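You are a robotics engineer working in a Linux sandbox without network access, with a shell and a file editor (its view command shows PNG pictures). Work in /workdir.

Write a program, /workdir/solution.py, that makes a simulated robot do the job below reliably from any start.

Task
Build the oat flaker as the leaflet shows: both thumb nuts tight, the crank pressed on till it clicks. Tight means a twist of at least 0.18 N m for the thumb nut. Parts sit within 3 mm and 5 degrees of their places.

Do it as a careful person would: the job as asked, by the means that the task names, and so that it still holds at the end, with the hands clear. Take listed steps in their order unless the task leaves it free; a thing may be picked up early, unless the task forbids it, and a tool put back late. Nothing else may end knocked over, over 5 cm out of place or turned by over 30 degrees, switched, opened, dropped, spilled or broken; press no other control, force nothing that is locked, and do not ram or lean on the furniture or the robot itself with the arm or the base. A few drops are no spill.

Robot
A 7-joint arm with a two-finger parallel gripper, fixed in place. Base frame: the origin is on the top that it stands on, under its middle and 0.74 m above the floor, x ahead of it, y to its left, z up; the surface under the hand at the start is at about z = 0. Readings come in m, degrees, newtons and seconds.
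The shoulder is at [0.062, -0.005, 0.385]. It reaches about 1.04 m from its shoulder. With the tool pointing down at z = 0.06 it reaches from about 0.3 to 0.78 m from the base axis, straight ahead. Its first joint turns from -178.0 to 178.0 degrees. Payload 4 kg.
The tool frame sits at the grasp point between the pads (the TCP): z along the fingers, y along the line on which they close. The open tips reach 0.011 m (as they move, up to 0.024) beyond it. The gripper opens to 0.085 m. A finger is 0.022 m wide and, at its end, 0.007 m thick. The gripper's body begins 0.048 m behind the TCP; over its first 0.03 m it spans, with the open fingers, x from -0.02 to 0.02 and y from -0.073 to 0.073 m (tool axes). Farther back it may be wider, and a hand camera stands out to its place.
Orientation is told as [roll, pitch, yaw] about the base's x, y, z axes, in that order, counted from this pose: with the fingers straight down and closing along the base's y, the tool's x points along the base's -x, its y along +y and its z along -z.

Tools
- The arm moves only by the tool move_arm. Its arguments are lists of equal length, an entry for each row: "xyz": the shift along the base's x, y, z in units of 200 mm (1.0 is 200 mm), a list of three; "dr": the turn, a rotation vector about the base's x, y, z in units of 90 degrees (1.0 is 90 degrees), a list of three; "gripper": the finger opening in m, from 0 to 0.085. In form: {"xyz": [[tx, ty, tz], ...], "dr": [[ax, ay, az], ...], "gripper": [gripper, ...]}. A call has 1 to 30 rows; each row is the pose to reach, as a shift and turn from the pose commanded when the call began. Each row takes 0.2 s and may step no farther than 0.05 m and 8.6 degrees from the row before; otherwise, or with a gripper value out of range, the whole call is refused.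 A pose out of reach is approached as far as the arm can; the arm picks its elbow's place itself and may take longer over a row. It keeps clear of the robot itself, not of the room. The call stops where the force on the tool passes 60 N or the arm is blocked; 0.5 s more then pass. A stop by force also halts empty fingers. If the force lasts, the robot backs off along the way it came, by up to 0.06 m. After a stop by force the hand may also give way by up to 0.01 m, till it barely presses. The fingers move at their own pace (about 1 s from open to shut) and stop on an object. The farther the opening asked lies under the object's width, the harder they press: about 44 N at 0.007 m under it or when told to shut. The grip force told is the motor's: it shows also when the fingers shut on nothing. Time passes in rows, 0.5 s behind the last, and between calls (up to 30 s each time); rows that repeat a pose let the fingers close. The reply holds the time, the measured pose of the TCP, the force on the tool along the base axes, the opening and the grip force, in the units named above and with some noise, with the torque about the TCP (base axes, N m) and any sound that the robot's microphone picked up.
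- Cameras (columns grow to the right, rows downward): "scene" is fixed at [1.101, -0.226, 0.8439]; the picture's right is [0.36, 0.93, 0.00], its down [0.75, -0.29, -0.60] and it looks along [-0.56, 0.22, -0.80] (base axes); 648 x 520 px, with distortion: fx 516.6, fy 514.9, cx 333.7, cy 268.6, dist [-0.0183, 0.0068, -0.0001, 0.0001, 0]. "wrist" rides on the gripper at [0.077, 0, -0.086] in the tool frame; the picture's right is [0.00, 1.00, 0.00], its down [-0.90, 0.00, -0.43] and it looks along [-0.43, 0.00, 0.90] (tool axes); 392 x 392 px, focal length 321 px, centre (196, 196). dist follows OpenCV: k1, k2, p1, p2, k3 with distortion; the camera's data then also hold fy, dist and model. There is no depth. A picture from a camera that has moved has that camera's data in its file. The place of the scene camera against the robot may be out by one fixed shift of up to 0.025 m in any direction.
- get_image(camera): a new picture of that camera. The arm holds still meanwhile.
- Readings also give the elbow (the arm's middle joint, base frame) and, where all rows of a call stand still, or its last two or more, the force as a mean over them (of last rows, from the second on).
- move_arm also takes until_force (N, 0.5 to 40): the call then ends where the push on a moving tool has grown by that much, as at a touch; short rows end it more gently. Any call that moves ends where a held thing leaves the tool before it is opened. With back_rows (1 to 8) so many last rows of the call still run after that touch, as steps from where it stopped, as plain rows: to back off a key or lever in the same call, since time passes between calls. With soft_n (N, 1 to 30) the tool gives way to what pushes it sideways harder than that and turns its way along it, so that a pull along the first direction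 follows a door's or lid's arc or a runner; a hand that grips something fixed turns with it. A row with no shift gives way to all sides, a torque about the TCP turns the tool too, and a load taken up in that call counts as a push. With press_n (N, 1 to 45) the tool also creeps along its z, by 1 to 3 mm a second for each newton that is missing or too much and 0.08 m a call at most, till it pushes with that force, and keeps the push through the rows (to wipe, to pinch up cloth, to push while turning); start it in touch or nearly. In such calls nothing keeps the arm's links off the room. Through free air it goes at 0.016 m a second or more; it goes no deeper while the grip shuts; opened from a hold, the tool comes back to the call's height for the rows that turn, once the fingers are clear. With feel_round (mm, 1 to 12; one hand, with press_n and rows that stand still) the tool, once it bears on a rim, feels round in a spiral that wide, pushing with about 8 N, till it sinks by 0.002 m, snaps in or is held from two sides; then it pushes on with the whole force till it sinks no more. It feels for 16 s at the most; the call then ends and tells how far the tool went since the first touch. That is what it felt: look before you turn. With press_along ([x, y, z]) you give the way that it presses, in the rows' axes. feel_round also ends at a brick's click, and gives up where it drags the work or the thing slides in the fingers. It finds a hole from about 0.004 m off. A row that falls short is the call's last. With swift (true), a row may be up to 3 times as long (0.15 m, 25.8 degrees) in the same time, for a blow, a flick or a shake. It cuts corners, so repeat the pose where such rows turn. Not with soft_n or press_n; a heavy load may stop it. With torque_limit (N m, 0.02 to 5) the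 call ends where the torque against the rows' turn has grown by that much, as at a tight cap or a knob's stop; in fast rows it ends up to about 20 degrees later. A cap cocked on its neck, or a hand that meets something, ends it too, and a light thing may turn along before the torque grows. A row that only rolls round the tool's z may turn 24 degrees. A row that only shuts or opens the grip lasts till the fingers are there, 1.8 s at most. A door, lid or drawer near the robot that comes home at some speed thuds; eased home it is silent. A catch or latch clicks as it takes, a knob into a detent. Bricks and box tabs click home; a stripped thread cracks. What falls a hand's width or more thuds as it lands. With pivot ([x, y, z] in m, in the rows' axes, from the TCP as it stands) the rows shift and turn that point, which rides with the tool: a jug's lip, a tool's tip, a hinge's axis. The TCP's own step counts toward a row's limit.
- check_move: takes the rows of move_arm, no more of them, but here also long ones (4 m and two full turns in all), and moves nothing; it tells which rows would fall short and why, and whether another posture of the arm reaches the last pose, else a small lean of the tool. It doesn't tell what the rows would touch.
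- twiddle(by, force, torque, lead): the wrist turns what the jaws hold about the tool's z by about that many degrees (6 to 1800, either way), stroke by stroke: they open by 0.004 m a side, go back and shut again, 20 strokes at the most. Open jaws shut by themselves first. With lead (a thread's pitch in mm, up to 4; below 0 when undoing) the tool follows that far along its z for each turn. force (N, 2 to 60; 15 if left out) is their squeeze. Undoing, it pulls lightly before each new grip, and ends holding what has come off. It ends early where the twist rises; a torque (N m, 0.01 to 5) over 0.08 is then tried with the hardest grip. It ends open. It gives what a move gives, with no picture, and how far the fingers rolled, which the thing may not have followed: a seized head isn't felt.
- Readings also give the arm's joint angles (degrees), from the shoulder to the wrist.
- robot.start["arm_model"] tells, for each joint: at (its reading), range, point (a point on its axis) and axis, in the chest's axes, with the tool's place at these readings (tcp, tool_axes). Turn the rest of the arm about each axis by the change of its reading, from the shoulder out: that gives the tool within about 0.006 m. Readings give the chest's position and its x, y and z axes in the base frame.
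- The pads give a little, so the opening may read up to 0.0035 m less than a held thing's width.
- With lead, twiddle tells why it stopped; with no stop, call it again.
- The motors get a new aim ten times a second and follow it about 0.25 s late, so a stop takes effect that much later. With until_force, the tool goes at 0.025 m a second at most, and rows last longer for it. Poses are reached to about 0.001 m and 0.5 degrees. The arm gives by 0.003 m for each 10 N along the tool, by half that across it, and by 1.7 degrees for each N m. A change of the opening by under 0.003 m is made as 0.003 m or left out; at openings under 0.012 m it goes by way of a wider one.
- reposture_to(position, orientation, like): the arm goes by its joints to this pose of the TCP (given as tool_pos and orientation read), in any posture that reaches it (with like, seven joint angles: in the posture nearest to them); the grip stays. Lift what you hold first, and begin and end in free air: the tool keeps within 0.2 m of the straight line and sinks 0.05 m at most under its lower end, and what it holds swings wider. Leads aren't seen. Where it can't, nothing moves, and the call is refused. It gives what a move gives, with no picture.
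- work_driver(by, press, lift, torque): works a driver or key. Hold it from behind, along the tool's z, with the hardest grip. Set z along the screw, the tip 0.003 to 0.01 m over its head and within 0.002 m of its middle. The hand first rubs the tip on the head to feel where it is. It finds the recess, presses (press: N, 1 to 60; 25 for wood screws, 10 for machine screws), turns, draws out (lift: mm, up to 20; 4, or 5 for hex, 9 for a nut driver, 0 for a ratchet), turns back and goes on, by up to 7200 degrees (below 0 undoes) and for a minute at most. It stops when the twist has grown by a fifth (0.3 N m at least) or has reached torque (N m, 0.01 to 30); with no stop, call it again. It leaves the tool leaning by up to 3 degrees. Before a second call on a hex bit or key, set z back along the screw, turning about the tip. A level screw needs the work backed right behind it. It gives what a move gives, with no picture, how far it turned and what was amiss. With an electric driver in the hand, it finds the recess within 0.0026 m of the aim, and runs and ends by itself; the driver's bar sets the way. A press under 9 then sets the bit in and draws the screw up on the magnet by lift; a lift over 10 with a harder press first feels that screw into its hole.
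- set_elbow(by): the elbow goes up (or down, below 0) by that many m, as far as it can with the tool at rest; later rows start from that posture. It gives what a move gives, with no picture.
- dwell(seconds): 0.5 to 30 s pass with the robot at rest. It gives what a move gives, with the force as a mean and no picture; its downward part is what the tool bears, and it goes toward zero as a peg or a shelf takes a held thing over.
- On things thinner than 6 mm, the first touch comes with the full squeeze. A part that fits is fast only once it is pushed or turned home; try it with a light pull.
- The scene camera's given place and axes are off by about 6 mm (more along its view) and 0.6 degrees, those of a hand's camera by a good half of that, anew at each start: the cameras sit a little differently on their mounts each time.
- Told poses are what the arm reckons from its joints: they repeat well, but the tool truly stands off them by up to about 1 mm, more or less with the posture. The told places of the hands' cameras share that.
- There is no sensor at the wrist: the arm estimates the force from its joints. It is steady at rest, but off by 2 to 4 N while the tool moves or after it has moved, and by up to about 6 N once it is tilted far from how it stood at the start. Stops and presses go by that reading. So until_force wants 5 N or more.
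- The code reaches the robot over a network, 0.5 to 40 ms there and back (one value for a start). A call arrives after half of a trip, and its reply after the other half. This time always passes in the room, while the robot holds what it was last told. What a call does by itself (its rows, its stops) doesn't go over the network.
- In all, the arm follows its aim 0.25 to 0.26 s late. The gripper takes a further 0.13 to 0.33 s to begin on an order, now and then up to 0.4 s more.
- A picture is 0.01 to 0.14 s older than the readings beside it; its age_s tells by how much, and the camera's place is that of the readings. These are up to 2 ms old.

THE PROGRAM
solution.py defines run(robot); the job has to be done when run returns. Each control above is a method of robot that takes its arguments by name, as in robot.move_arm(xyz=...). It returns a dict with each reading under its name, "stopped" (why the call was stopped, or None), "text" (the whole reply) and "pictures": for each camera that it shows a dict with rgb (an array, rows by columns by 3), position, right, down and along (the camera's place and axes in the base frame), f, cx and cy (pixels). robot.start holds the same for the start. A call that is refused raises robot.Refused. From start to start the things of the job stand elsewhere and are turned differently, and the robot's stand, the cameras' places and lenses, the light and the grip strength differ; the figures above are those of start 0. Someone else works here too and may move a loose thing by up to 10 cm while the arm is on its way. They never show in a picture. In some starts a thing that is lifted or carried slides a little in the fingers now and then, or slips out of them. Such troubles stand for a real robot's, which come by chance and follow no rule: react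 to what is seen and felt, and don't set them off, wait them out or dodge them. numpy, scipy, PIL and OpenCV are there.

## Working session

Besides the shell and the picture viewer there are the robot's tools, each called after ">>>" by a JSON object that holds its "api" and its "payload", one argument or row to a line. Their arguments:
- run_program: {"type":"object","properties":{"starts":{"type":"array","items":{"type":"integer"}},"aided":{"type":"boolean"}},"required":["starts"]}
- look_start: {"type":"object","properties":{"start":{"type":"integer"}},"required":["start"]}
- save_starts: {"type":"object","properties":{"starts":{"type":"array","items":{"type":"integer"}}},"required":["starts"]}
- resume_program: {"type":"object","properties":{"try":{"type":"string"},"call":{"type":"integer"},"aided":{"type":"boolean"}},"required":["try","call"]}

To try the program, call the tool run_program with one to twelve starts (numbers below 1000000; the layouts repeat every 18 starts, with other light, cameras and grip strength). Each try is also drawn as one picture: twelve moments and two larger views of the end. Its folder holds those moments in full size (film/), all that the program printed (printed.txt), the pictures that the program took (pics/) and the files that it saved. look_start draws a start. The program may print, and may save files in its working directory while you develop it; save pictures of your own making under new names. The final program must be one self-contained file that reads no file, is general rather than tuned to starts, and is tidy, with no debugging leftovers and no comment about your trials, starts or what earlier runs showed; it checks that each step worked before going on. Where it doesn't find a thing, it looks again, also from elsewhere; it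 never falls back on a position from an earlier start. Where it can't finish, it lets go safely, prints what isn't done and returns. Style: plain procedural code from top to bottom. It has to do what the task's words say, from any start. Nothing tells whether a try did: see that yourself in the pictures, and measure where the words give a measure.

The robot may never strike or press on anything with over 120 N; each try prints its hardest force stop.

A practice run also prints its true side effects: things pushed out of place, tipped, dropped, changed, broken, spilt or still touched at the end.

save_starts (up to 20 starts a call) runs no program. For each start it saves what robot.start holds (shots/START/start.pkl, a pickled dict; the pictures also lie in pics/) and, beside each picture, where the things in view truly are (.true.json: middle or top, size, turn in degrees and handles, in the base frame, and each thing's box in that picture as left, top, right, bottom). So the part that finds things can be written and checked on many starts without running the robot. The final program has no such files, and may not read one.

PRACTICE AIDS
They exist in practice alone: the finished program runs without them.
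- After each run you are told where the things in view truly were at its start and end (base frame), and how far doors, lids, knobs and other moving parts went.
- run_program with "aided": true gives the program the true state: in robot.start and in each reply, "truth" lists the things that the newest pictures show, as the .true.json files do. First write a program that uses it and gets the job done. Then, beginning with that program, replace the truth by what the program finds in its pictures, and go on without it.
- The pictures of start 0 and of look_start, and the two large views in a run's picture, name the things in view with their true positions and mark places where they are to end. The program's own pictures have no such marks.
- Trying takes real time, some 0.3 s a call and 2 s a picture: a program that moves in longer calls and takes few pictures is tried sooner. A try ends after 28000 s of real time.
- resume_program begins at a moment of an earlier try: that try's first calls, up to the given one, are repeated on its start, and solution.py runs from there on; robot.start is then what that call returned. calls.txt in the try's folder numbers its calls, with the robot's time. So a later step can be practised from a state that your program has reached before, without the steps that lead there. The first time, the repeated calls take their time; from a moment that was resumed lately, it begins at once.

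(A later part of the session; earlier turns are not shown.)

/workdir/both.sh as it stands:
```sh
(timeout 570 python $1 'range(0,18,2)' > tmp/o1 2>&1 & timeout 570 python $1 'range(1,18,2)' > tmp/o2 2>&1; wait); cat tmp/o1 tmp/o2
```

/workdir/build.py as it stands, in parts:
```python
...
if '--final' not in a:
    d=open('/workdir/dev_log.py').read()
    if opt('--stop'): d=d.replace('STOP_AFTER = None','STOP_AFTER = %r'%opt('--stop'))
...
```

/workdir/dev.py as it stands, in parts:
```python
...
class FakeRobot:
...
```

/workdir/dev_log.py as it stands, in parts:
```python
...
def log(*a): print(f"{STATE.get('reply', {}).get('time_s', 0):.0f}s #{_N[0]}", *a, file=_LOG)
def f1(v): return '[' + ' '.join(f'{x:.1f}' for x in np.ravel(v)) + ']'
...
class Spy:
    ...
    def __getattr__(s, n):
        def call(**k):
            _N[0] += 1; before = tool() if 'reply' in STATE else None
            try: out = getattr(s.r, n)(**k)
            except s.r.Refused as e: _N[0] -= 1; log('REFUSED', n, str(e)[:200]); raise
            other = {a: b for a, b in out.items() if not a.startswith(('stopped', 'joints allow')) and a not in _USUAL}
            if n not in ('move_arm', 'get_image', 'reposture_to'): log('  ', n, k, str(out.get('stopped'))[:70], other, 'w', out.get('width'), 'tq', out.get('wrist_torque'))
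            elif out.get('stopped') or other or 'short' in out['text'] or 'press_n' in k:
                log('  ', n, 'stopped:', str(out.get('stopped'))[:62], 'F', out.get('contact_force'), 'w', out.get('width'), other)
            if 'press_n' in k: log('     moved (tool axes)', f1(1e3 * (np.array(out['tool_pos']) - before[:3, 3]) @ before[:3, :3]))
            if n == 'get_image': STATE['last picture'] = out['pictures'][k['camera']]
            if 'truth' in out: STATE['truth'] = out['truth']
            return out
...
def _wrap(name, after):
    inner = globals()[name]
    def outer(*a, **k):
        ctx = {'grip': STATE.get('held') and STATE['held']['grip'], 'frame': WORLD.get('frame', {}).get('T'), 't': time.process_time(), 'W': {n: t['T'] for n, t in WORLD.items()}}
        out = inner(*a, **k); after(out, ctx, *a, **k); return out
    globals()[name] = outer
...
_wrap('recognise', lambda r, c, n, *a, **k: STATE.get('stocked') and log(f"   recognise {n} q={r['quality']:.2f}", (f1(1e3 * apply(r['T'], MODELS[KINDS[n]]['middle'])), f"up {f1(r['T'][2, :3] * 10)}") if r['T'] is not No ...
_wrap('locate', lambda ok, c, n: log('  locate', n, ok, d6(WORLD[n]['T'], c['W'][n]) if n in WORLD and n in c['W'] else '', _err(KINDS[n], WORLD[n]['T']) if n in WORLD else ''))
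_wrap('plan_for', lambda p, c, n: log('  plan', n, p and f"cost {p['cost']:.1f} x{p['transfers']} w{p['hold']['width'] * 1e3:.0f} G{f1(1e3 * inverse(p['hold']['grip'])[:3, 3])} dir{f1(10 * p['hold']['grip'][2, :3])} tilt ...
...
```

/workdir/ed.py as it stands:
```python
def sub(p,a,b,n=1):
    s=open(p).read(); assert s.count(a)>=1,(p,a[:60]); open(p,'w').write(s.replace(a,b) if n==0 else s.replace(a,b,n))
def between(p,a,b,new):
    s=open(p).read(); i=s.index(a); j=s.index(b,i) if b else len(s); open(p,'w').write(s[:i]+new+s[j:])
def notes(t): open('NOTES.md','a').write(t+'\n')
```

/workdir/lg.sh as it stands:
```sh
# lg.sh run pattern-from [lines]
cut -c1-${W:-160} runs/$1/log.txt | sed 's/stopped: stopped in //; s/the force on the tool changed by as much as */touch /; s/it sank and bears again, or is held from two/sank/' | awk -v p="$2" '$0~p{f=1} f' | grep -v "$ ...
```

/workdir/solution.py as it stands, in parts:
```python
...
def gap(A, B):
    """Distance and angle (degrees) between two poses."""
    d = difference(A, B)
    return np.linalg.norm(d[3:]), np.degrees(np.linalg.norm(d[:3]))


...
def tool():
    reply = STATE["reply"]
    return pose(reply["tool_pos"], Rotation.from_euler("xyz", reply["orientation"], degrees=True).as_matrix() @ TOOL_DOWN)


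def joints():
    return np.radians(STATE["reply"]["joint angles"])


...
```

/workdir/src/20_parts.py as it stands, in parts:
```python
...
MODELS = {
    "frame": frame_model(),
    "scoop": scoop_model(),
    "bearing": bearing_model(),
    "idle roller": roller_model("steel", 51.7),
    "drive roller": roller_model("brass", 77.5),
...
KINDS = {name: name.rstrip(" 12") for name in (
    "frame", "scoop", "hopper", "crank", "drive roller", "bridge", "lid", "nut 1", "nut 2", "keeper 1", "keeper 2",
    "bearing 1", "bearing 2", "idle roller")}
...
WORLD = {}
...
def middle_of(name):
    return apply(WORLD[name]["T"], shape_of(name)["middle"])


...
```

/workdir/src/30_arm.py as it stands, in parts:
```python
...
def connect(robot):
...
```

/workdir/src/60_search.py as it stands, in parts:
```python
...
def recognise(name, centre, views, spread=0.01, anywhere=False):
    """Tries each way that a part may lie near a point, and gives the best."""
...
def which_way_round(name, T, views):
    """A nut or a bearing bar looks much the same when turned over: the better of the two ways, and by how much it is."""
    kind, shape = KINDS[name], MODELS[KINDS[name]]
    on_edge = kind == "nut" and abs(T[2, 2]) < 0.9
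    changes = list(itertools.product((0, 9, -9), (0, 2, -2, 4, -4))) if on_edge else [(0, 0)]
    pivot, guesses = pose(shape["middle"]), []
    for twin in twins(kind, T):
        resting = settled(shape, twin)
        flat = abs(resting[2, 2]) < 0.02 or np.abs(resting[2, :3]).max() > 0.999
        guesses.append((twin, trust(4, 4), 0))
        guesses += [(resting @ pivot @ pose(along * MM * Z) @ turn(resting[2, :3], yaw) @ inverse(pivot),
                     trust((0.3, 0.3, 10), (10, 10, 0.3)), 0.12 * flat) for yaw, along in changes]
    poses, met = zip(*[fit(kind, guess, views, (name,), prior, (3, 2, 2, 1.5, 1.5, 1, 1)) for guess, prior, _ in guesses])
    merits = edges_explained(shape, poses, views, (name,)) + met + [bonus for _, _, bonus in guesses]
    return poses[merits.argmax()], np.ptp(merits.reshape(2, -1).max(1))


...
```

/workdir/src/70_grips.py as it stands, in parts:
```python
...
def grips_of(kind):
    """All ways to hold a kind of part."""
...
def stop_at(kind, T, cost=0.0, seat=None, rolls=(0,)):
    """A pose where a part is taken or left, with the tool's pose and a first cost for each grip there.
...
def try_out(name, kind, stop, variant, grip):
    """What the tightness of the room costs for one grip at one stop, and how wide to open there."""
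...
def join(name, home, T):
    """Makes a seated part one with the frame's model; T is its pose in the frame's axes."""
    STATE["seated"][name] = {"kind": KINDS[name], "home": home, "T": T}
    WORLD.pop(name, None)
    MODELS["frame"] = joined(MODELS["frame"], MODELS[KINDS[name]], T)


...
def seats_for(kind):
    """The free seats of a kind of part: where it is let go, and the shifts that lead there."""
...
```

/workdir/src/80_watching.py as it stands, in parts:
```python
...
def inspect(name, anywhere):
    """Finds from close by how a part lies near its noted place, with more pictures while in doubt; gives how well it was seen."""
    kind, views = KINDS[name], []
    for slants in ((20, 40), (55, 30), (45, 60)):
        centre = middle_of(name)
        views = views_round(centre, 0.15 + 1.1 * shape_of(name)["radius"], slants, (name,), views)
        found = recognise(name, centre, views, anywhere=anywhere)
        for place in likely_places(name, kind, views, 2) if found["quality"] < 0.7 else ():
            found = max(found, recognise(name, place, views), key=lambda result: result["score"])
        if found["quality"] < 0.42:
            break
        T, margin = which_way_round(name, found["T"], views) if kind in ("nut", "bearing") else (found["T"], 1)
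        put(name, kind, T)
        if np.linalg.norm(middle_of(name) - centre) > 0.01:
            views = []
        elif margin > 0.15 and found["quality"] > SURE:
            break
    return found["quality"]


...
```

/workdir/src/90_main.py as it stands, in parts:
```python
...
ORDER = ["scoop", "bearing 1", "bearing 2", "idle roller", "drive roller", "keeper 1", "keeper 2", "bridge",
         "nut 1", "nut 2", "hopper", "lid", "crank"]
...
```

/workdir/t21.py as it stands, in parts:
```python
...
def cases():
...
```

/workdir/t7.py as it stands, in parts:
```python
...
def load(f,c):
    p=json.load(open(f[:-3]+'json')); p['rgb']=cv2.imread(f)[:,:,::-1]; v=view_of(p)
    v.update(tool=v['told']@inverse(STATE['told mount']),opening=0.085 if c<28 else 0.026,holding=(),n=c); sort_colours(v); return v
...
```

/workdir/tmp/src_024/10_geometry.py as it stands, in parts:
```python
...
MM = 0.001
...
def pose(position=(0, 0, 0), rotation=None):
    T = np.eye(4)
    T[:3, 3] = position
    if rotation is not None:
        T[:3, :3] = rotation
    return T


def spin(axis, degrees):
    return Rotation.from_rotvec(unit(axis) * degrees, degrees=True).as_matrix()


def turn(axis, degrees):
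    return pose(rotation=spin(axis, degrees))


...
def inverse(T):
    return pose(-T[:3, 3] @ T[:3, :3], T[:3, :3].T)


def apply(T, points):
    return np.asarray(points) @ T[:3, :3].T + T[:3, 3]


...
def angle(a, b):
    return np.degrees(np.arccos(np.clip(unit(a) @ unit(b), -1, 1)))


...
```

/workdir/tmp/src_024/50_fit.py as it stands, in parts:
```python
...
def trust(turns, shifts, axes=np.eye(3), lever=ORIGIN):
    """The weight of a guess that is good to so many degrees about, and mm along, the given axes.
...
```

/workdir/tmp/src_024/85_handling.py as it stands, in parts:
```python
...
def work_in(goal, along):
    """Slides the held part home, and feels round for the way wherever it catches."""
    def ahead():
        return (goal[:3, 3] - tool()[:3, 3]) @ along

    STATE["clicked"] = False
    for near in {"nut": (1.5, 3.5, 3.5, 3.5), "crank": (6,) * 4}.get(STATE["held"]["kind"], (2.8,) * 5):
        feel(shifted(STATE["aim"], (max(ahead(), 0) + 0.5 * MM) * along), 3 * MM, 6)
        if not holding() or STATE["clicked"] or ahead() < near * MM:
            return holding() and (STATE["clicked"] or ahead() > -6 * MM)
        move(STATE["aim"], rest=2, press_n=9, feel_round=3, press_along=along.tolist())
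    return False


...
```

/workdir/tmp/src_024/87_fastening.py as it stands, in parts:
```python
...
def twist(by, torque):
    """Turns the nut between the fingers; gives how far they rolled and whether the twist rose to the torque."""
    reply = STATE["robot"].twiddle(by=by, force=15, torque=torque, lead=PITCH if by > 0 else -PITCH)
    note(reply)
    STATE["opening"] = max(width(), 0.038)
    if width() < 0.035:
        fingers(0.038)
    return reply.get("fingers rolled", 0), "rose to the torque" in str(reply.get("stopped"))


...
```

```bash
cd /workdir && python - <<'E'
from ed import *
sub('src/60_search.py','''    changes = list(itertools.product((0, 9, -9), (0, 2, -2, 4, -4))) if on_edge else [(0, 0)]
''','''    changes = list(itertools.product((0, 9, -9), (0, 2, -2, 4, -4), (0, 2.5, -2.5))) if on_edge else [(0, 0, 0)]
''')
sub('src/60_search.py','''        guesses += [(resting @ pivot @ pose(along * MM * Z) @ turn(resting[2, :3], yaw) @ inverse(pivot),
                     trust((0.3, 0.3, 10), (10, 10, 0.3)), 0.12 * flat) for yaw, along in changes]
''','''        for yaw, along, aside in changes:
            change = pose((along * Z + aside * np.cross(Z, resting[2, :3])) * MM, spin(resting[2, :3], yaw))
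            guesses.append((resting @ pivot @ change @ inverse(pivot), trust((0.3, 0.3, 10), (10, 10, 0.3)), 0.12 * flat))
''')
sub('src/80_watching.py','margin > 0.15 and','margin > (0.25 if kind == "nut" else 0.12) and')
E
cat > t29.py <<'E'
exec(open('t21.py').read().split("if __name__")[0])
for k,(tag,name,vs,true,tilt) in enumerate(cases()):
    if tag not in ('024_start3#369','024_start3#444'): continue
    for rep in range(5):
        kind=KINDS[name]; WORLD[name]=dict(kind=kind,T=pose((0,0,-1))); r=recognise(name,true+0.002,vs,0.005)
        T,m=which_way_round(name,r['T'],vs); print(tag,f1(r['T'][:3,2]),f1(T[:3,2]),f1(1e3*(apply(T,MODELS[kind]['middle'])-true)),round(m,2))
E
python t29.py 0 n
```

```text
024_start3#369 [1.0 0.2 0.0] [-1.0 -0.0 0.0] [-0.5 -0.2 -0.3] 0.14
024_start3#369 [1.0 -0.0 0.0] [-1.0 0.0 0.0] [-0.7 0.9 -0.2] 0.17
024_start3#369 [1.0 0.1 -0.0] [-1.0 0.0 0.0] [-0.4 0.8 -0.2] 0.14
024_start3#369 [1.0 -0.0 0.0] [-1.0 0.0 0.0] [-0.7 0.9 -0.2] 0.18
024_start3#369 [1.0 -0.0 0.0] [-1.0 0.0 -0.0] [-0.6 0.6 -0.3] 0.19
024_start3#444 [0.9 -0.4 -0.0] [1.0 -0.1 0.0] [-1.5 0.7 -0.3] 0.15
024_start3#444 [0.9 -0.4 0.0] [1.0 -0.1 0.0] [-1.5 0.6 -0.3] 0.11
024_start3#444 [0.9 -0.4 0.0] [1.0 -0.0 0.0] [-1.6 0.5 -0.3] 0.23
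024_start3#444 [0.9 -0.4 0.0] [1.0 -0.1 0.0] [-1.5 0.6 -0.3] 0.09
024_start3#444 [0.9 -0.4 0.0] [1.0 -0.0 0.0] [-1.6 0.5 -0.3] 0.26
```

```bash
cd /workdir && bash both.sh t4.py | cut -c1-330
```

```text
hopper 52 0.0s; scoop 288 0.2s; crank 648 0.2s; drive roller 20 0.1s; bridge 126 0.1s; lid 78 0.1s; nut 180 0.1s; keeper 828 0.3s; bearing 810 0.3s; idle roller 20 0.0s; 
0 40s  sco10x2[2,15,15] bea17x2[21,45,45](9s) bea5[16,1,0] idl3[30,5,5] dri7[64,3,0] kee8[16,3,15](9s) kee8[16,15,15] bri4[48,1,0] nut4[25,3,0] nut8x2[25,15,15] hop7[58,11,45] lid4[22,15,15] cra12[20,15,21](11s)
2 31s  sco11x2[58,29,30] bea7[16,1,3] bea5[16,1,3] idl4[30,14,5] dri7[30,3,49] kee7[16,3,3] kee7[16,1,3] bri4[48,1,3] nut7x2[25,11,15] nut4[25,2,3] hop4[58,1,3] lid4[22,17,16] cra16x2[20,15,15](10s)
4 31s  sco5[2,6,2] bea5[16,1,2] bea5[16,1,2] idl3[30,0,2] dri7[64,13,2] kee7[16,3,2] kee7[16,0,2] bri4[48,1,2] nut4[25,5,2] nut4[25,1,2] hop4[58,2,2] lid5[22,26,29] cra16x2[20,15,15](14s)
6 28s  sco5[2,2,2] bea5[16,1,2] bea5[16,0,2] idl3[30,1,2] dri7[30,13,55] kee14[16,20,15](8s) kee9[16,8,2] bri4[48,0,2] nut4[25,4,2] nut11x2[25,30,60] hop4[58,1,2] lid4[22,1,2] cra16x2[20,15,15](9s)
8 38s  sco5[2,3,0] bea5[16,1,0] bea7[16,30,30] idl4[30,6,0] dri7[30,1,60] kee7[16,1,0] kee7[16,2,0] bri7[48,15,15] nut8x2[25,9,15] nut4[25,3,0] hop4[58,1,0] lid4[22,20,15] cra18x2[20,7,7](18s)
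10 34s  sco10x2[2,27,30] bea5[16,1,0] bea11x2[16,1,0] idl3[30,10,5] dri7[64,5,0] kee8[16,3,0] kee7[16,1,0] bri4[48,1,0] nut4[25,4,0] nut11x2[25,31,60] hop4[58,1,0] lid4[22,13,15] cra14[20,30,30](9s)
12 57s  sco11x2[2,28,30] bea15x2[21,21,15](19s) bea18x2[21,45,45] idl3[30,10,0] dri7[30,4,55] kee7[16,0,0] kee7[16,2,0] bri4[48,1,0] nut4[25,3,0] **nut 2 NONE r=0.40** hop4[58,1,0] lid4[22,0,0] cra16x2[20,15,15](13s)
14 30s  sco9x2[58,13,15] bea5[16,0,0] bea5[16,11,0] idl3[30,0,5] dri7[64,15,0] kee7[16,1,0] kee8[16,16,0] bri4[48,1,0] nut4[25,6,0] nut4[25,1,0] hop4[58,1,0] lid4[22,1,0] cra15x2[20,15,15](10s)
16 33s  sco11x2[2,28,30] bea5[16,1,2] bea5[16,0,2] idl3[30,10,5] dri7[64,1,2] kee7[16,2,2] kee8[16,1,2] bri4[48,1,2] nut4[25,3,2] nut29x4[25,45,45] hop4[58,1,2] lid4[22,2,2] cra16x2[20,15,15](13s)
1 35s  sco5[2,2,0] bea6[16,15,0] bea5[16,0,0] idl4[30,10,5] dri6[30,1,55] kee7[16,4,0] kee7[16,1,0] bri5[48,15,15] nut4[25,2,0] nut4[25,4,0] hop4[58,1,0] lid4[22,1,0] cra15x2[20,7,7](15s)
3 38s  sco5[2,1,0] bea17x2[21,45,45] bea5[16,0,0] idl4[30,0,5] dri7[64,6,0] kee7[16,0,0] kee8[16,0,0] bri4[48,0,0] nut4[25,2,0] nut15x3[25,0,0] hop4[58,0,0] lid5[22,25,30] cra16x2[20,15,15](15s)
5 32s  sco5[2,3,0] bea6[16,1,15] bea5[16,0,0] idl4[30,1,5] dri7[64,2,0] kee7[16,15,0] **keeper 2 NONE r=0.85** bri4[48,1,0] nut4[25,2,0] nut16x3[25,10,0] hop4[58,0,0] lid4[22,2,0] cra15x2[20,7,7](14s)
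7 28s  sco5[2,3,0] bea5[16,2,0] bea5[16,1,0] idl4[30,2,5] dri7[30,12,55] kee7[16,2,0] kee7[16,2,0] bri4[48,0,0] nut7x2[25,7,15] nut12x2[25,30,60] hop4[58,1,0] lid5[22,28,30] cra15x2[20,15,15](11s)
9 30s  sco5[2,4,0] bea5[16,6,0] bea5[16,2,0] idl4[30,5,5] dri7[64,2,0] kee7[16,5,0] kee7[16,0,0] bri5[48,15,15] nut7x2[25,11,15] nut4[25,8,0] hop4[58,2,0] lid4[22,15,15] cra15x2[20,7,7](14s)
11 22s  sco11x2[2,27,30] bea6[16,15,15] bea5[16,1,0] idl3[30,5,5] dri7[30,5,60] kee7[16,0,0] kee8[16,14,15] bri4[48,0,0] nut4[25,4,0] nut17x3[25,21,15] hop4[58,0,0] lid5[22,19,30] cra11[20,15,21]
13 27s  sco10x2[2,15,15] bea5[16,0,0] bea5[16,0,0] idl3[30,5,5] dri7[64,2,0] kee8[16,15,15] **keeper 2 NONE r=0.70**(8s) bri4[48,1,0] nut10x2[25,21,60] nut11x2[25,30,60] hop4[58,0,0] lid4[22,1,0] cra12[20,15,21](9s)
15 29s  sco5[2,3,0] bea5[16,1,0] bea5[16,0,0] idl4[30,1,5] dri7[64,3,0] kee7[16,1,0] kee9[16,7,0] bri4[48,1,0] nut4[25,5,0] nut4[25,4,0] hop4[58,1,0] lid4[22,2,0] cra15x2[20,7,7](12s)
17 35s  sco11x2[2,27,30] bea5[16,2,0] bea9[16,17,15] idl3[30,15,0] dri7[30,9,55] kee7[16,3,0] kee7[16,0,0] bri4[48,1,0] nut4[25,6,0] nut8x2[25,13,15] hop4[58,1,0] lid5[22,29,30] cra16[20,15,7](12s)
```

```bash
cd /workdir && W=170 V="get_image\|let_go\|feel\|frame True\|move_arm\|moved" bash lg.sh 024_start12 "INSTALL nut 2" 30; cat > t30.py <<'E'
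exec(open('dev.py').read())
i=12
connect(FakeRobot(pickle.load(open(f'shots/{i}/start.pkl','rb')))); m,W=pickle.load(open(f'tmp/w{i}.pkl','rb')); WORLD.update(W)
for n in ORDER[:9]:
    s=seats_for(KINDS[n])[0]; join(n,s['home'],s['home'])
T=WORLD['nut 2']['T']; print(f1(apply(inverse(WORLD['board']['T']),middle_of('nut 2'))*1e3),f1(T[2,:3]))
g=grips_of('nut'); st=stop_at('nut',T)
for k in range(len(g['G'])):
    if np.isfinite(st['costs'][:,k]).any() and g['G'][k][1,1]*0==0:
        ok=[v for v in np.argsort(st['costs'][:,k])[:8] if np.isfinite(st['costs'][v,k]) and np.isfinite(try_out('nut 2','nut',st,v,k)[0])]
        print(k,f"pitch {angle(g['G'][k][:3,2],-Z):.0f}",f1(g['G'][k][:3,3]*1e3),round(g['cost'][k],1),np.isfinite(st['costs'][:,k]).sum(),len(ok))
E
python t30.py
```

```text
1128s #485 INSTALL nut 2
1135s #489    recognise nut 2 q=0.99 ('[323.9 223.9 20.9]', 'up [0.0 -0.0 10.0]')
1135s #489   locate nut 2 True turn[1.8 1.0 35.7] shift[0.9 0.0 -0.3] ERR[0.9 -1.1 -0.1] tilt 0/0
1135s #489   plan nut 2 cost 3.6 x1 w25 G[0.0 0.0 28.3] dir[0.0 0.0 -10.0] tilts 0,0 open 39 0s
1151s #499    grip q=0.80 turn[-0.0 -0.0 -0.0] shift[0.5 -0.2 -0.0] ERR[-0.3 1.1 0.1] tilt 0/0
1151s #499   take nut 2 True w 0.026 F 43.9
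1154s #501    grip q=0.82 turn[-0.0 -0.0 -0.0] shift[0.1 -0.2 0.0] ERR[0.3 1.2 -0.4] tilt 0/0
1157s #505    grip q=0.74 turn[-0.0 -2.0 -0.0] shift[-2.3 -0.1 2.6] ERR[-1.9 1.2 2.5] tilt 2/0
1161s #508   bring_to_seat True
1161s #509    twiddle {'by': 360, 'force': 15, 'torque': 0.24, 'lead': 1.25} the grip shut on nothing {'heard': 'thud', 'fingers rolled': 200.0, 'strokes': 2} w 0.0 tq [0
1187s #513    twiddle {'by': 720, 'force': 15, 'torque': 0.24, 'lead': 1.25} the jaws are shut, and hold nothing {'fingers rolled': 0.0, 'strokes': 0} w 0.0 tq [-0.08, 0.
1194s #517   screw_down False
1197s #521    recognise nut 2 q=0.14 ('[608.1 -66.6 133.5]', 'up [0.0 0.0 10.0]')
1208s #527    recognise nut 2 q=0.89 ('[727.3 -78.6 6.9]', 'up [0.0 0.0 -10.0]')
1217s #533    recognise nut 2 q=0.85 ('[726.8 -78.9 6.6]', 'up [-0.0 -0.0 10.0]')
1217s #533   locate nut 2 True turn[0.1 0.0 -103.3] shift[121.2 -12.2 -126.9] ERR[0.8 -0.9 -0.4] tilt 0/180
1217s #533   plan nut 2 cost 3.6 x1 w25 G[0.0 0.0 28.3] dir[0.0 0.0 -10.0] tilts 0,0 open 39 0s
1230s #542    grip q=0.77 turn[0.0 0.0 -0.0] shift[0.3 -0.2 0.0] ERR[2.3 2.0 -0.0] tilt 1/180
1230s #542   take nut 2 True w 0.0252 F 43.8
1233s #545    grip q=0.80 turn[0.0 2.5 -0.0] shift[-0.9 -0.2 2.0] ERR[1.3 1.3 2.7] tilt 3/179
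1237s #549    grip q=0.78 turn[0.0 -0.0 0.0] shift[0.0 -0.1 -0.0] ERR[1.4 2.0 2.8] tilt 0/178
1240s #552   bring_to_seat True
1240s #553    twiddle {'by': 360, 'force': 15, 'torque': 0.24, 'lead': 1.25} the grip shut on nothing {'fingers rolled': 200.0, 'strokes': 2} w 0.0155 tq [-0.09, 0.42, -0
1266s #556    twiddle {'by': 720, 'force': 15, 'torque': 0.24, 'lead': 1.25} None {'fingers rolled': 720.0, 'strokes': 5} w 0.038 tq [-0.09, 0.35, -0.14]
1317s #558    twiddle {'by': 720, 'force': 15, 'torque': 0.24, 'lead': 1.25} None {'fingers rolled': 720.0, 'strokes': 5} w 0.038 tq [-0.11, 0.31, 0.07]
1379s #561    twiddle {'by': 720, 'force': 15, 'torque': 0.24, 'lead': 1.25} None {'fingers rolled': 720.0, 'strokes': 5} w 0.038 tq [-0.12, 0.46, -0.03]
1440s #563    twiddle {'by': 540, 'force': 15, 'torque': 0.24, 'lead': 1.25} the twist at the wrist rose to the torque asked for {'fingers rolled': 2.0, 'strokes': 2} w 0
1462s #565    twiddle {'by': 40, 'force': 15, 'torque': 0.34, 'lead': 1.25} the twist at the wrist rose to the torque asked for {'fingers rolled': 8.0, 'strokes': 2} w 0.
1477s #566   screw_down True
1481s #570   check_seat nut 2 True turn[0.0 0.0 0.0] shift[0.0 0.0 0.0] seen turn[2.9 -0.6 0.0] shift[-0.7 -0.2 -0.7] ERR[-0.2 -1.9 0.4] tilt 0/180
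[370.4 -92.0 14.7] [0.0 -0.0 1.0]
0 pitch 0 [0.0 0.0 28.3] 1.0 21 0
1 pitch 0 [0.0 5.0 28.3] 1.2 21 0
2 pitch 0 [0.0 -5.0 28.3] 1.2 21 0
3 pitch 0 [0.0 0.0 30.8] 1.5 21 0
4 pitch 0 [0.0 5.0 30.8] 1.7 21 0
5 pitch 0 [0.0 -5.0 30.8] 1.7 21 0
6 pitch 15 [0.0 -5.0 27.6] 1.1 17 0
7 pitch 15 [0.0 -0.2 28.9] 1.2 17 0
8 pitch 15 [0.0 -9.8 26.3] 1.2 17 0
9 pitch 15 [0.0 -5.6 30.0] 1.5 17 0
10 pitch 15 [0.0 -0.8 31.3] 1.7 17 0
11 pitch 15 [0.0 -10.5 28.7] 1.7 17 0
12 pitch 30 [0.0 -9.6 25.7] 1.1 4 0
13 pitch 30 [0.0 -5.3 28.2] 1.2 4 0
14 pitch 30 [0.0 -14.0 23.2] 1.2 4 0
15 pitch 30 [0.0 -10.9 27.9] 1.5 4 0
16 pitch 30 [0.0 -6.6 30.4] 1.6 4 0
17 pitch 30 [0.0 -15.2 25.4] 1.7 4 0
18 pitch 45 [0.0 -13.6 22.6] 1.1 3 0
19 pitch 45 [0.0 -10.1 26.2] 1.2 3 0
20 pitch 45 [0.0 -17.2 19.1] 1.2 3 0
21 pitch 45 [0.0 -15.4 24.4] 1.8 3 0
22 pitch 45 [0.0 -11.9 27.9] 1.9 3 0
23 pitch 45 [0.0 -18.9 20.9] 2.0 3 0
24 pitch 60 [0.0 -16.7 18.6] 1.1 4 0
25 pitch 60 [0.0 -14.2 23.0] 1.2 4 0
27 pitch 60 [0.0 -18.9 19.9] 1.8 4 0
28 pitch 60 [0.0 -16.4 24.2] 1.9 4 0
29 pitch 60 [0.0 -21.4 15.6] 2.0 4 0
30 pitch 75 [0.0 -18.6 14.0] 1.1 6 0
31 pitch 75 [0.0 -17.3 18.8] 1.2 6 0
33 pitch 75 [0.0 -21.0 14.6] 1.6 6 0
34 pitch 75 [0.0 -19.7 19.5] 1.6 6 0
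36 pitch 90 [0.0 -19.3 9.0] 1.1 5 0
37 pitch 90 [0.0 -19.3 14.0] 1.2 5 0
39 pitch 90 [0.0 -21.8 9.0] 1.1 5 0
40 pitch 90 [0.0 -21.8 14.0] 1.2 5 0
78 pitch 0 [0.0 0.0 28.3] 1.0 21 0
79 pitch 0 [0.0 -5.0 28.3] 1.2 21 0
80 pitch 0 [0.0 5.0 28.3] 1.2 21 0
81 pitch 0 [0.0 0.0 30.8] 1.5 21 0
82 pitch 0 [0.0 -5.0 30.8] 1.7 21 0
83 pitch 0 [0.0 5.0 30.8] 1.7 21 0
84 pitch 15 [0.0 -5.0 27.6] 1.1 17 0
85 pitch 15 [0.0 -9.8 26.3] 1.2 17 0
86 pitch 15 [0.0 -0.2 28.9] 1.2 17 0
87 pitch 15 [0.0 -5.6 30.0] 1.5 17 0
88 pitch 15 [0.0 -10.5 28.7] 1.7 17 0
89 pitch 15 [0.0 -0.8 31.3] 1.7 17 0
90 pitch 30 [0.0 -9.6 25.7] 1.1 18 0
91 pitch 30 [0.0 -14.0 23.2] 1.2 18 0
92 pitch 30 [0.0 -5.3 28.2] 1.2 18 0
93 pitch 30 [0.0 -10.9 27.9] 1.5 18 0
94 pitch 30 [0.0 -15.2 25.4] 1.7 18 0
95 pitch 30 [0.0 -6.6 30.4] 1.6 18 0
96 pitch 45 [0.0 -13.6 22.6] 1.1 19 0
97 pitch 45 [0.0 -17.2 19.1] 1.2 19 0
98 pitch 45 [0.0 -10.1 26.2] 1.2 19 0
99 pitch 45 [0.0 -15.4 24.4] 1.8 19 0
100 pitch 45 [0.0 -18.9 20.9] 2.0 19 0
101 pitch 45 [0.0 -11.9 27.9] 1.9 19 0
102 pitch 60 [0.0 -16.7 18.6] 1.1 20 0
104 pitch 60 [0.0 -14.2 23.0] 1.2 20 0
105 pitch 60 [0.0 -18.9 19.9] 1.8 20 0
106 pitch 60 [0.0 -21.4 15.6] 2.0 20 0
107 pitch 60 [0.0 -16.4 24.2] 1.9 20 0
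108 pitch 75 [0.0 -18.6 14.0] 1.1 17 0
110 pitch 75 [0.0 -17.3 18.8] 1.2 17 0
111 pitch 75 [0.0 -21.0 14.6] 1.6 17 0
113 pitch 75 [0.0 -19.7 19.5] 1.6 17 0
114 pitch 90 [0.0 -19.3 9.0] 1.1 12 0
116 pitch 90 [0.0 -19.3 14.0] 1.2 13 0
117 pitch 90 [0.0 -21.8 9.0] 1.1 12 0
119 pitch 90 [0.0 -21.8 14.0] 1.2 12 0
156 pitch 30 [0.0 -2.6 28.1] 1.5 4 0
157 pitch 45 [0.0 -9.4 26.5] 1.2 3 0
158 pitch 60 [0.0 -15.5 23.3] 1.3 4 0
159 pitch 45 [0.0 -7.4 26.5] 1.5 3 0
160 pitch 60 [0.0 -13.5 23.3] 1.3 4 0
161 pitch 30 [0.0 -4.6 28.1] 1.2 4 0
162 pitch 45 [0.0 -11.4 26.5] 1.4 3 0
163 pitch 60 [0.0 -17.5 23.3] 2.2 4 0
164 pitch 30 [0.0 -2.6 28.1] 1.5 18 0
165 pitch 45 [0.0 -9.4 26.5] 1.2 19 0
166 pitch 60 [0.0 -15.5 23.3] 1.3 20 0
167 pitch 45 [0.0 -7.4 26.5] 1.5 19 0
168 pitch 60 [0.0 -13.5 23.3] 1.3 20 0
169 pitch 30 [0.0 -4.6 28.1] 1.2 18 0
170 pitch 45 [0.0 -11.4 26.5] 1.4 19 0
171 pitch 60 [0.0 -17.5 23.3] 2.2 20 0
```

```bash
cd /workdir; for s in 3 4 9 12 15 16; do echo "== $s"; awk '/INSTALL nut 1/{f=1} /INSTALL hopper/{f=0} f' runs/024_start$s/log.txt | grep -B7 "bring_to_seat" | grep -v "frame True\|^--\|take\|get_image" | sed "s/stopped: stopped in //; s/the force on the tool changed by as much as */touch /; s/it sank and bears again, or is held from two/sank/; s/'the tool went since the first touch'//; s/turn\[[^]]*\] shift//" | cut -c1-150; done | head -90
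```

```text
== 3
655s #344    grip q=0.80 [0.0 -0.1 -0.0] ERR[-0.6 -1.9 -1.3] tilt 0/0
656s #346    move_arm row 4: touch F [1.1, -1.5, 1.6] w 0.0252 {}
658s #346    feel left 4.6 F [1.1 -1.5 1.6]
658s #347    move_arm stopped: None F [2.8, -3.0, 10.0] w 0.0252 {: [0.0016, 0.0009, -0.0056]}
658s #347      moved (tool axes) [1.6 0.9 5.8]
675s #348    feel left 0.5 F [2.7 -4.0 11.7]
675s #348   bring_to_seat True
== 4
510s #296    grip q=0.83 [0.1 -0.0 -0.0] ERR[-1.0 -0.7 1.1] tilt 1/1
513s #299    feel left 0.6 F [-1.4 -1.8 -0.6]
513s #300    grip q=0.83 [-0.1 -0.0 -0.0] ERR[-1.2 -0.1 0.2] tilt 1/1
516s #303    feel left 0.9 F [-0.5 -2.2 -0.4]
516s #303   bring_to_seat True
753s #332    grip q=0.89 [-0.0 -0.0 -0.0] ERR[-0.6 -0.3 -0.1] tilt 2/2
756s #335    feel left 1.4 F [-0.7 -1.8 0.4]
756s #336    grip q=0.86 [0.0 -0.0 -0.0] ERR[-1.2 0.1 0.5] tilt 2/2
760s #339    feel left 0.8 F [-0.1 0.3 -0.2]
760s #339   bring_to_seat True
== 9
508s #297    grip q=0.75 [0.1 -0.0 -0.0] ERR[0.3 1.4 0.5] tilt 0/0
511s #299    feel left 0.2 F [0.4 -1.3 0.7]
511s #300    grip q=0.75 [-0.1 -0.0 -0.0] ERR[0.1 1.1 -0.4] tilt 0/0
513s #303    move_arm row 3: touch F [0.2, -0.9, -0.7] w 0.0261 {}
515s #303    feel left 0.6 F [0.2 -0.9 -0.7]
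515s #303   bring_to_seat True
758s #337    grip q=0.76 [0.1 -0.0 -0.0] ERR[-0.1 1.3 -0.1] tilt 0/0
761s #340    feel left 0.3 F [-0.4 -1.5 -0.5]
761s #341    grip q=0.78 [-0.1 -0.1 -0.0] ERR[0.3 1.2 -0.4] tilt 0/0
764s #343    feel left 0.6 F [0.7 0.2 0.3]
764s #343   bring_to_seat True
== 12
899s #465    grip q=0.83 [-0.0 -0.1 -0.0] ERR[0.4 1.8 0.2] tilt 0/0
901s #468    move_arm row 4: touch F [1.3, 0.2, 0.2] w 0.0256 {}
903s #468    feel left 3.8 F [1.3 0.2 0.2]
903s #469    move_arm stopped: None F [3.0, 8.0, 5.2] w 0.0256 {: [-0.0003, 0.0025, -0.0048]}
903s #469      moved (tool axes) [-0.8 -2.3 4.9]
921s #470    feel left 0.4 F [4.0 7.6 5.5]
921s #470   bring_to_seat True
1154s #501    grip q=0.82 [0.1 -0.2 0.0] ERR[0.3 1.2 -0.4] tilt 0/0
1157s #504    feel left 0.6 F [1.3 0.6 0.4]
1157s #505    grip q=0.74 [-2.3 -0.1 2.6] ERR[-1.9 1.2 2.5] tilt 2/0
1160s #508    move_arm row 4: touch F [2.7, 2.0, 0.9] w 0.026 {}
1161s #508    feel left 2.3 F [2.7 2.0 0.9]
1161s #508   bring_to_seat True
1233s #545    grip q=0.80 [-0.9 -0.2 2.0] ERR[1.3 1.3 2.7] tilt 3/179
1237s #548    feel left 0.9 F [1.3 1.0 1.4]
1237s #549    grip q=0.78 [0.0 -0.1 -0.0] ERR[1.4 2.0 2.8] tilt 0/178
1240s #552    feel left 1.4 F [3.8 2.8 1.3]
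1240s #552   bring_to_seat True
== 15
561s #293    grip q=0.78 [0.1 0.0 -0.0] ERR[-0.5 -0.9 -0.3] tilt 0/0
564s #295    feel left 0.4 F [-2.1 1.6 1.3]
564s #296    grip q=0.78 [-0.0 -0.0 -0.0] ERR[-0.8 -0.9 0.2] tilt 0/0
566s #298    feel left 0.5 F [-1.6 2.2 0.3]
566s #298   bring_to_seat True
800s #330    grip q=0.77 [0.4 -0.0 -0.0] ERR[-1.0 -0.3 0.8] tilt 0/0
802s #332    feel left 0.8 F [-1.3 -0.5 1.4]
802s #333    grip q=0.79 [-0.1 0.0 -0.0] ERR[-1.3 0.1 -0.1] tilt 0/0
806s #335    feel left 1.1 F [-1.9 -2.2 0.7]
806s #335   bring_to_seat True
== 16
560s #316    grip q=0.83 [0.0 0.1 -0.0] ERR[0.6 -0.2 0.5] tilt 2/2
562s #319    move_arm row 4: touch F [-2.2, -2.1, 1.0] w 0.0257 {}
563s #319    feel left 4.5 F [-2.2 -2.1 1.0]
563s #320    move_arm row 3: sank F [-0.4, -0.5, 1.2] w 0.0252 {: [-0.0012, -0.0031, -0.0054]}
563s #320      moved (tool axes) [-2.7 1.3 5.2]
571s #321    feel left 0.5 F [-0.4 -0.5 0.9]
571s #321   bring_to_seat True
874s #373    grip q=0.81 [0.0 0.1 0.0] ERR[2.7 -0.3 0.9] tilt 1/178
878s #376    feel left 1.0 F [-1.0 -2.3 0.6]
878s #377    grip q=0.80 [-1.0 0.1 2.2] ERR[1.6 0.5 2.2] tilt 1/178
881s #380    feel left 2.0 F [-1.3 -2.0 3.7]
881s #380   bring_to_seat True
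```

```bash
cd /workdir && python - <<'E'
from ed import *
sub('src/85_handling.py','''    for near in {"nut": (1.5, 3.5, 3.5, 3.5), "crank"''','''    for near in {"nut": (-3, 2.5, 3.5, 3.5), "crank"''')
sub('src/85_handling.py','''    """Slides the held part home, and feels round for the way wherever it catches."""''','''    """Slides the held part home, and feels round for the way wherever it catches; with a nut it always does."""''')
sub('src/87_fastening.py','''    """Turns the nut between the fingers; gives how far they rolled and whether the twist rose to the torque."""''','''    """Turns the nut between the fingers; gives how far they rolled with it, and whether the twist rose to the torque."""''')
sub('src/87_fastening.py','''    return reply.get("fingers rolled", 0), "rose to the torque" in str(reply.get("stopped"))''','''    why = str(reply.get("stopped"))
    return reply.get("fingers rolled", 0) * ("nothing" not in why), "rose to the torque" in why''')
sub('dev_log.py',"_wrap('locate',","""_wrap('which_way_round', lambda r, c, n, T, vs: log(f"   way round margin {r[1]:.2f} views {len(vs)} turned {gap(r[0], T)[1]:.0f} up {f1(r[0][2, :3] * 10)}"))
_wrap('locate',""")
sub('dev_log.py',"log('REFUSED', n, str(e)[:200])","log('REFUSED', n, str(e)[:40], f1(np.degrees(joints())), f1(k.get('like', [])), f1(1e3 * tool()[:3, 3]), f1(1e3 * np.array(k.get('position', []))))")
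E
python build.py && python -c "
import ast;ast.parse(open('/workdir/solution.py').read())" && timeout 300 python t1.py '[3,12]' | cut -c1-250
```

```text
3 7s 25s [-0.  -0.  -0.   0.2 -0.1  0.1]  board 2mm leaflet 3mm
    fra0.89 sco0.94 hop1.01 cra0.91 dri0.93 bri0.93 lid0.95 nut0.95 nut0.85 kee1.00 kee0.99 bea0.89 bea0.94 idl0.89
    close: bea0.90 idl0.82 nut0.84 cra0.92
12 6s 34s [-0.  -0.  -0.   0.3 -0.3  0.1]  board 0mm
    fra0.93 sco0.91 hop0.96 cra1.02 dri0.92 bri0.93 lid0.93 nut0.93 nut0.97 kee0.99 kee1.00 bea0.91 bea0.81 idl0.85
    close: bea0.85 idl0.86 cra0.89
```

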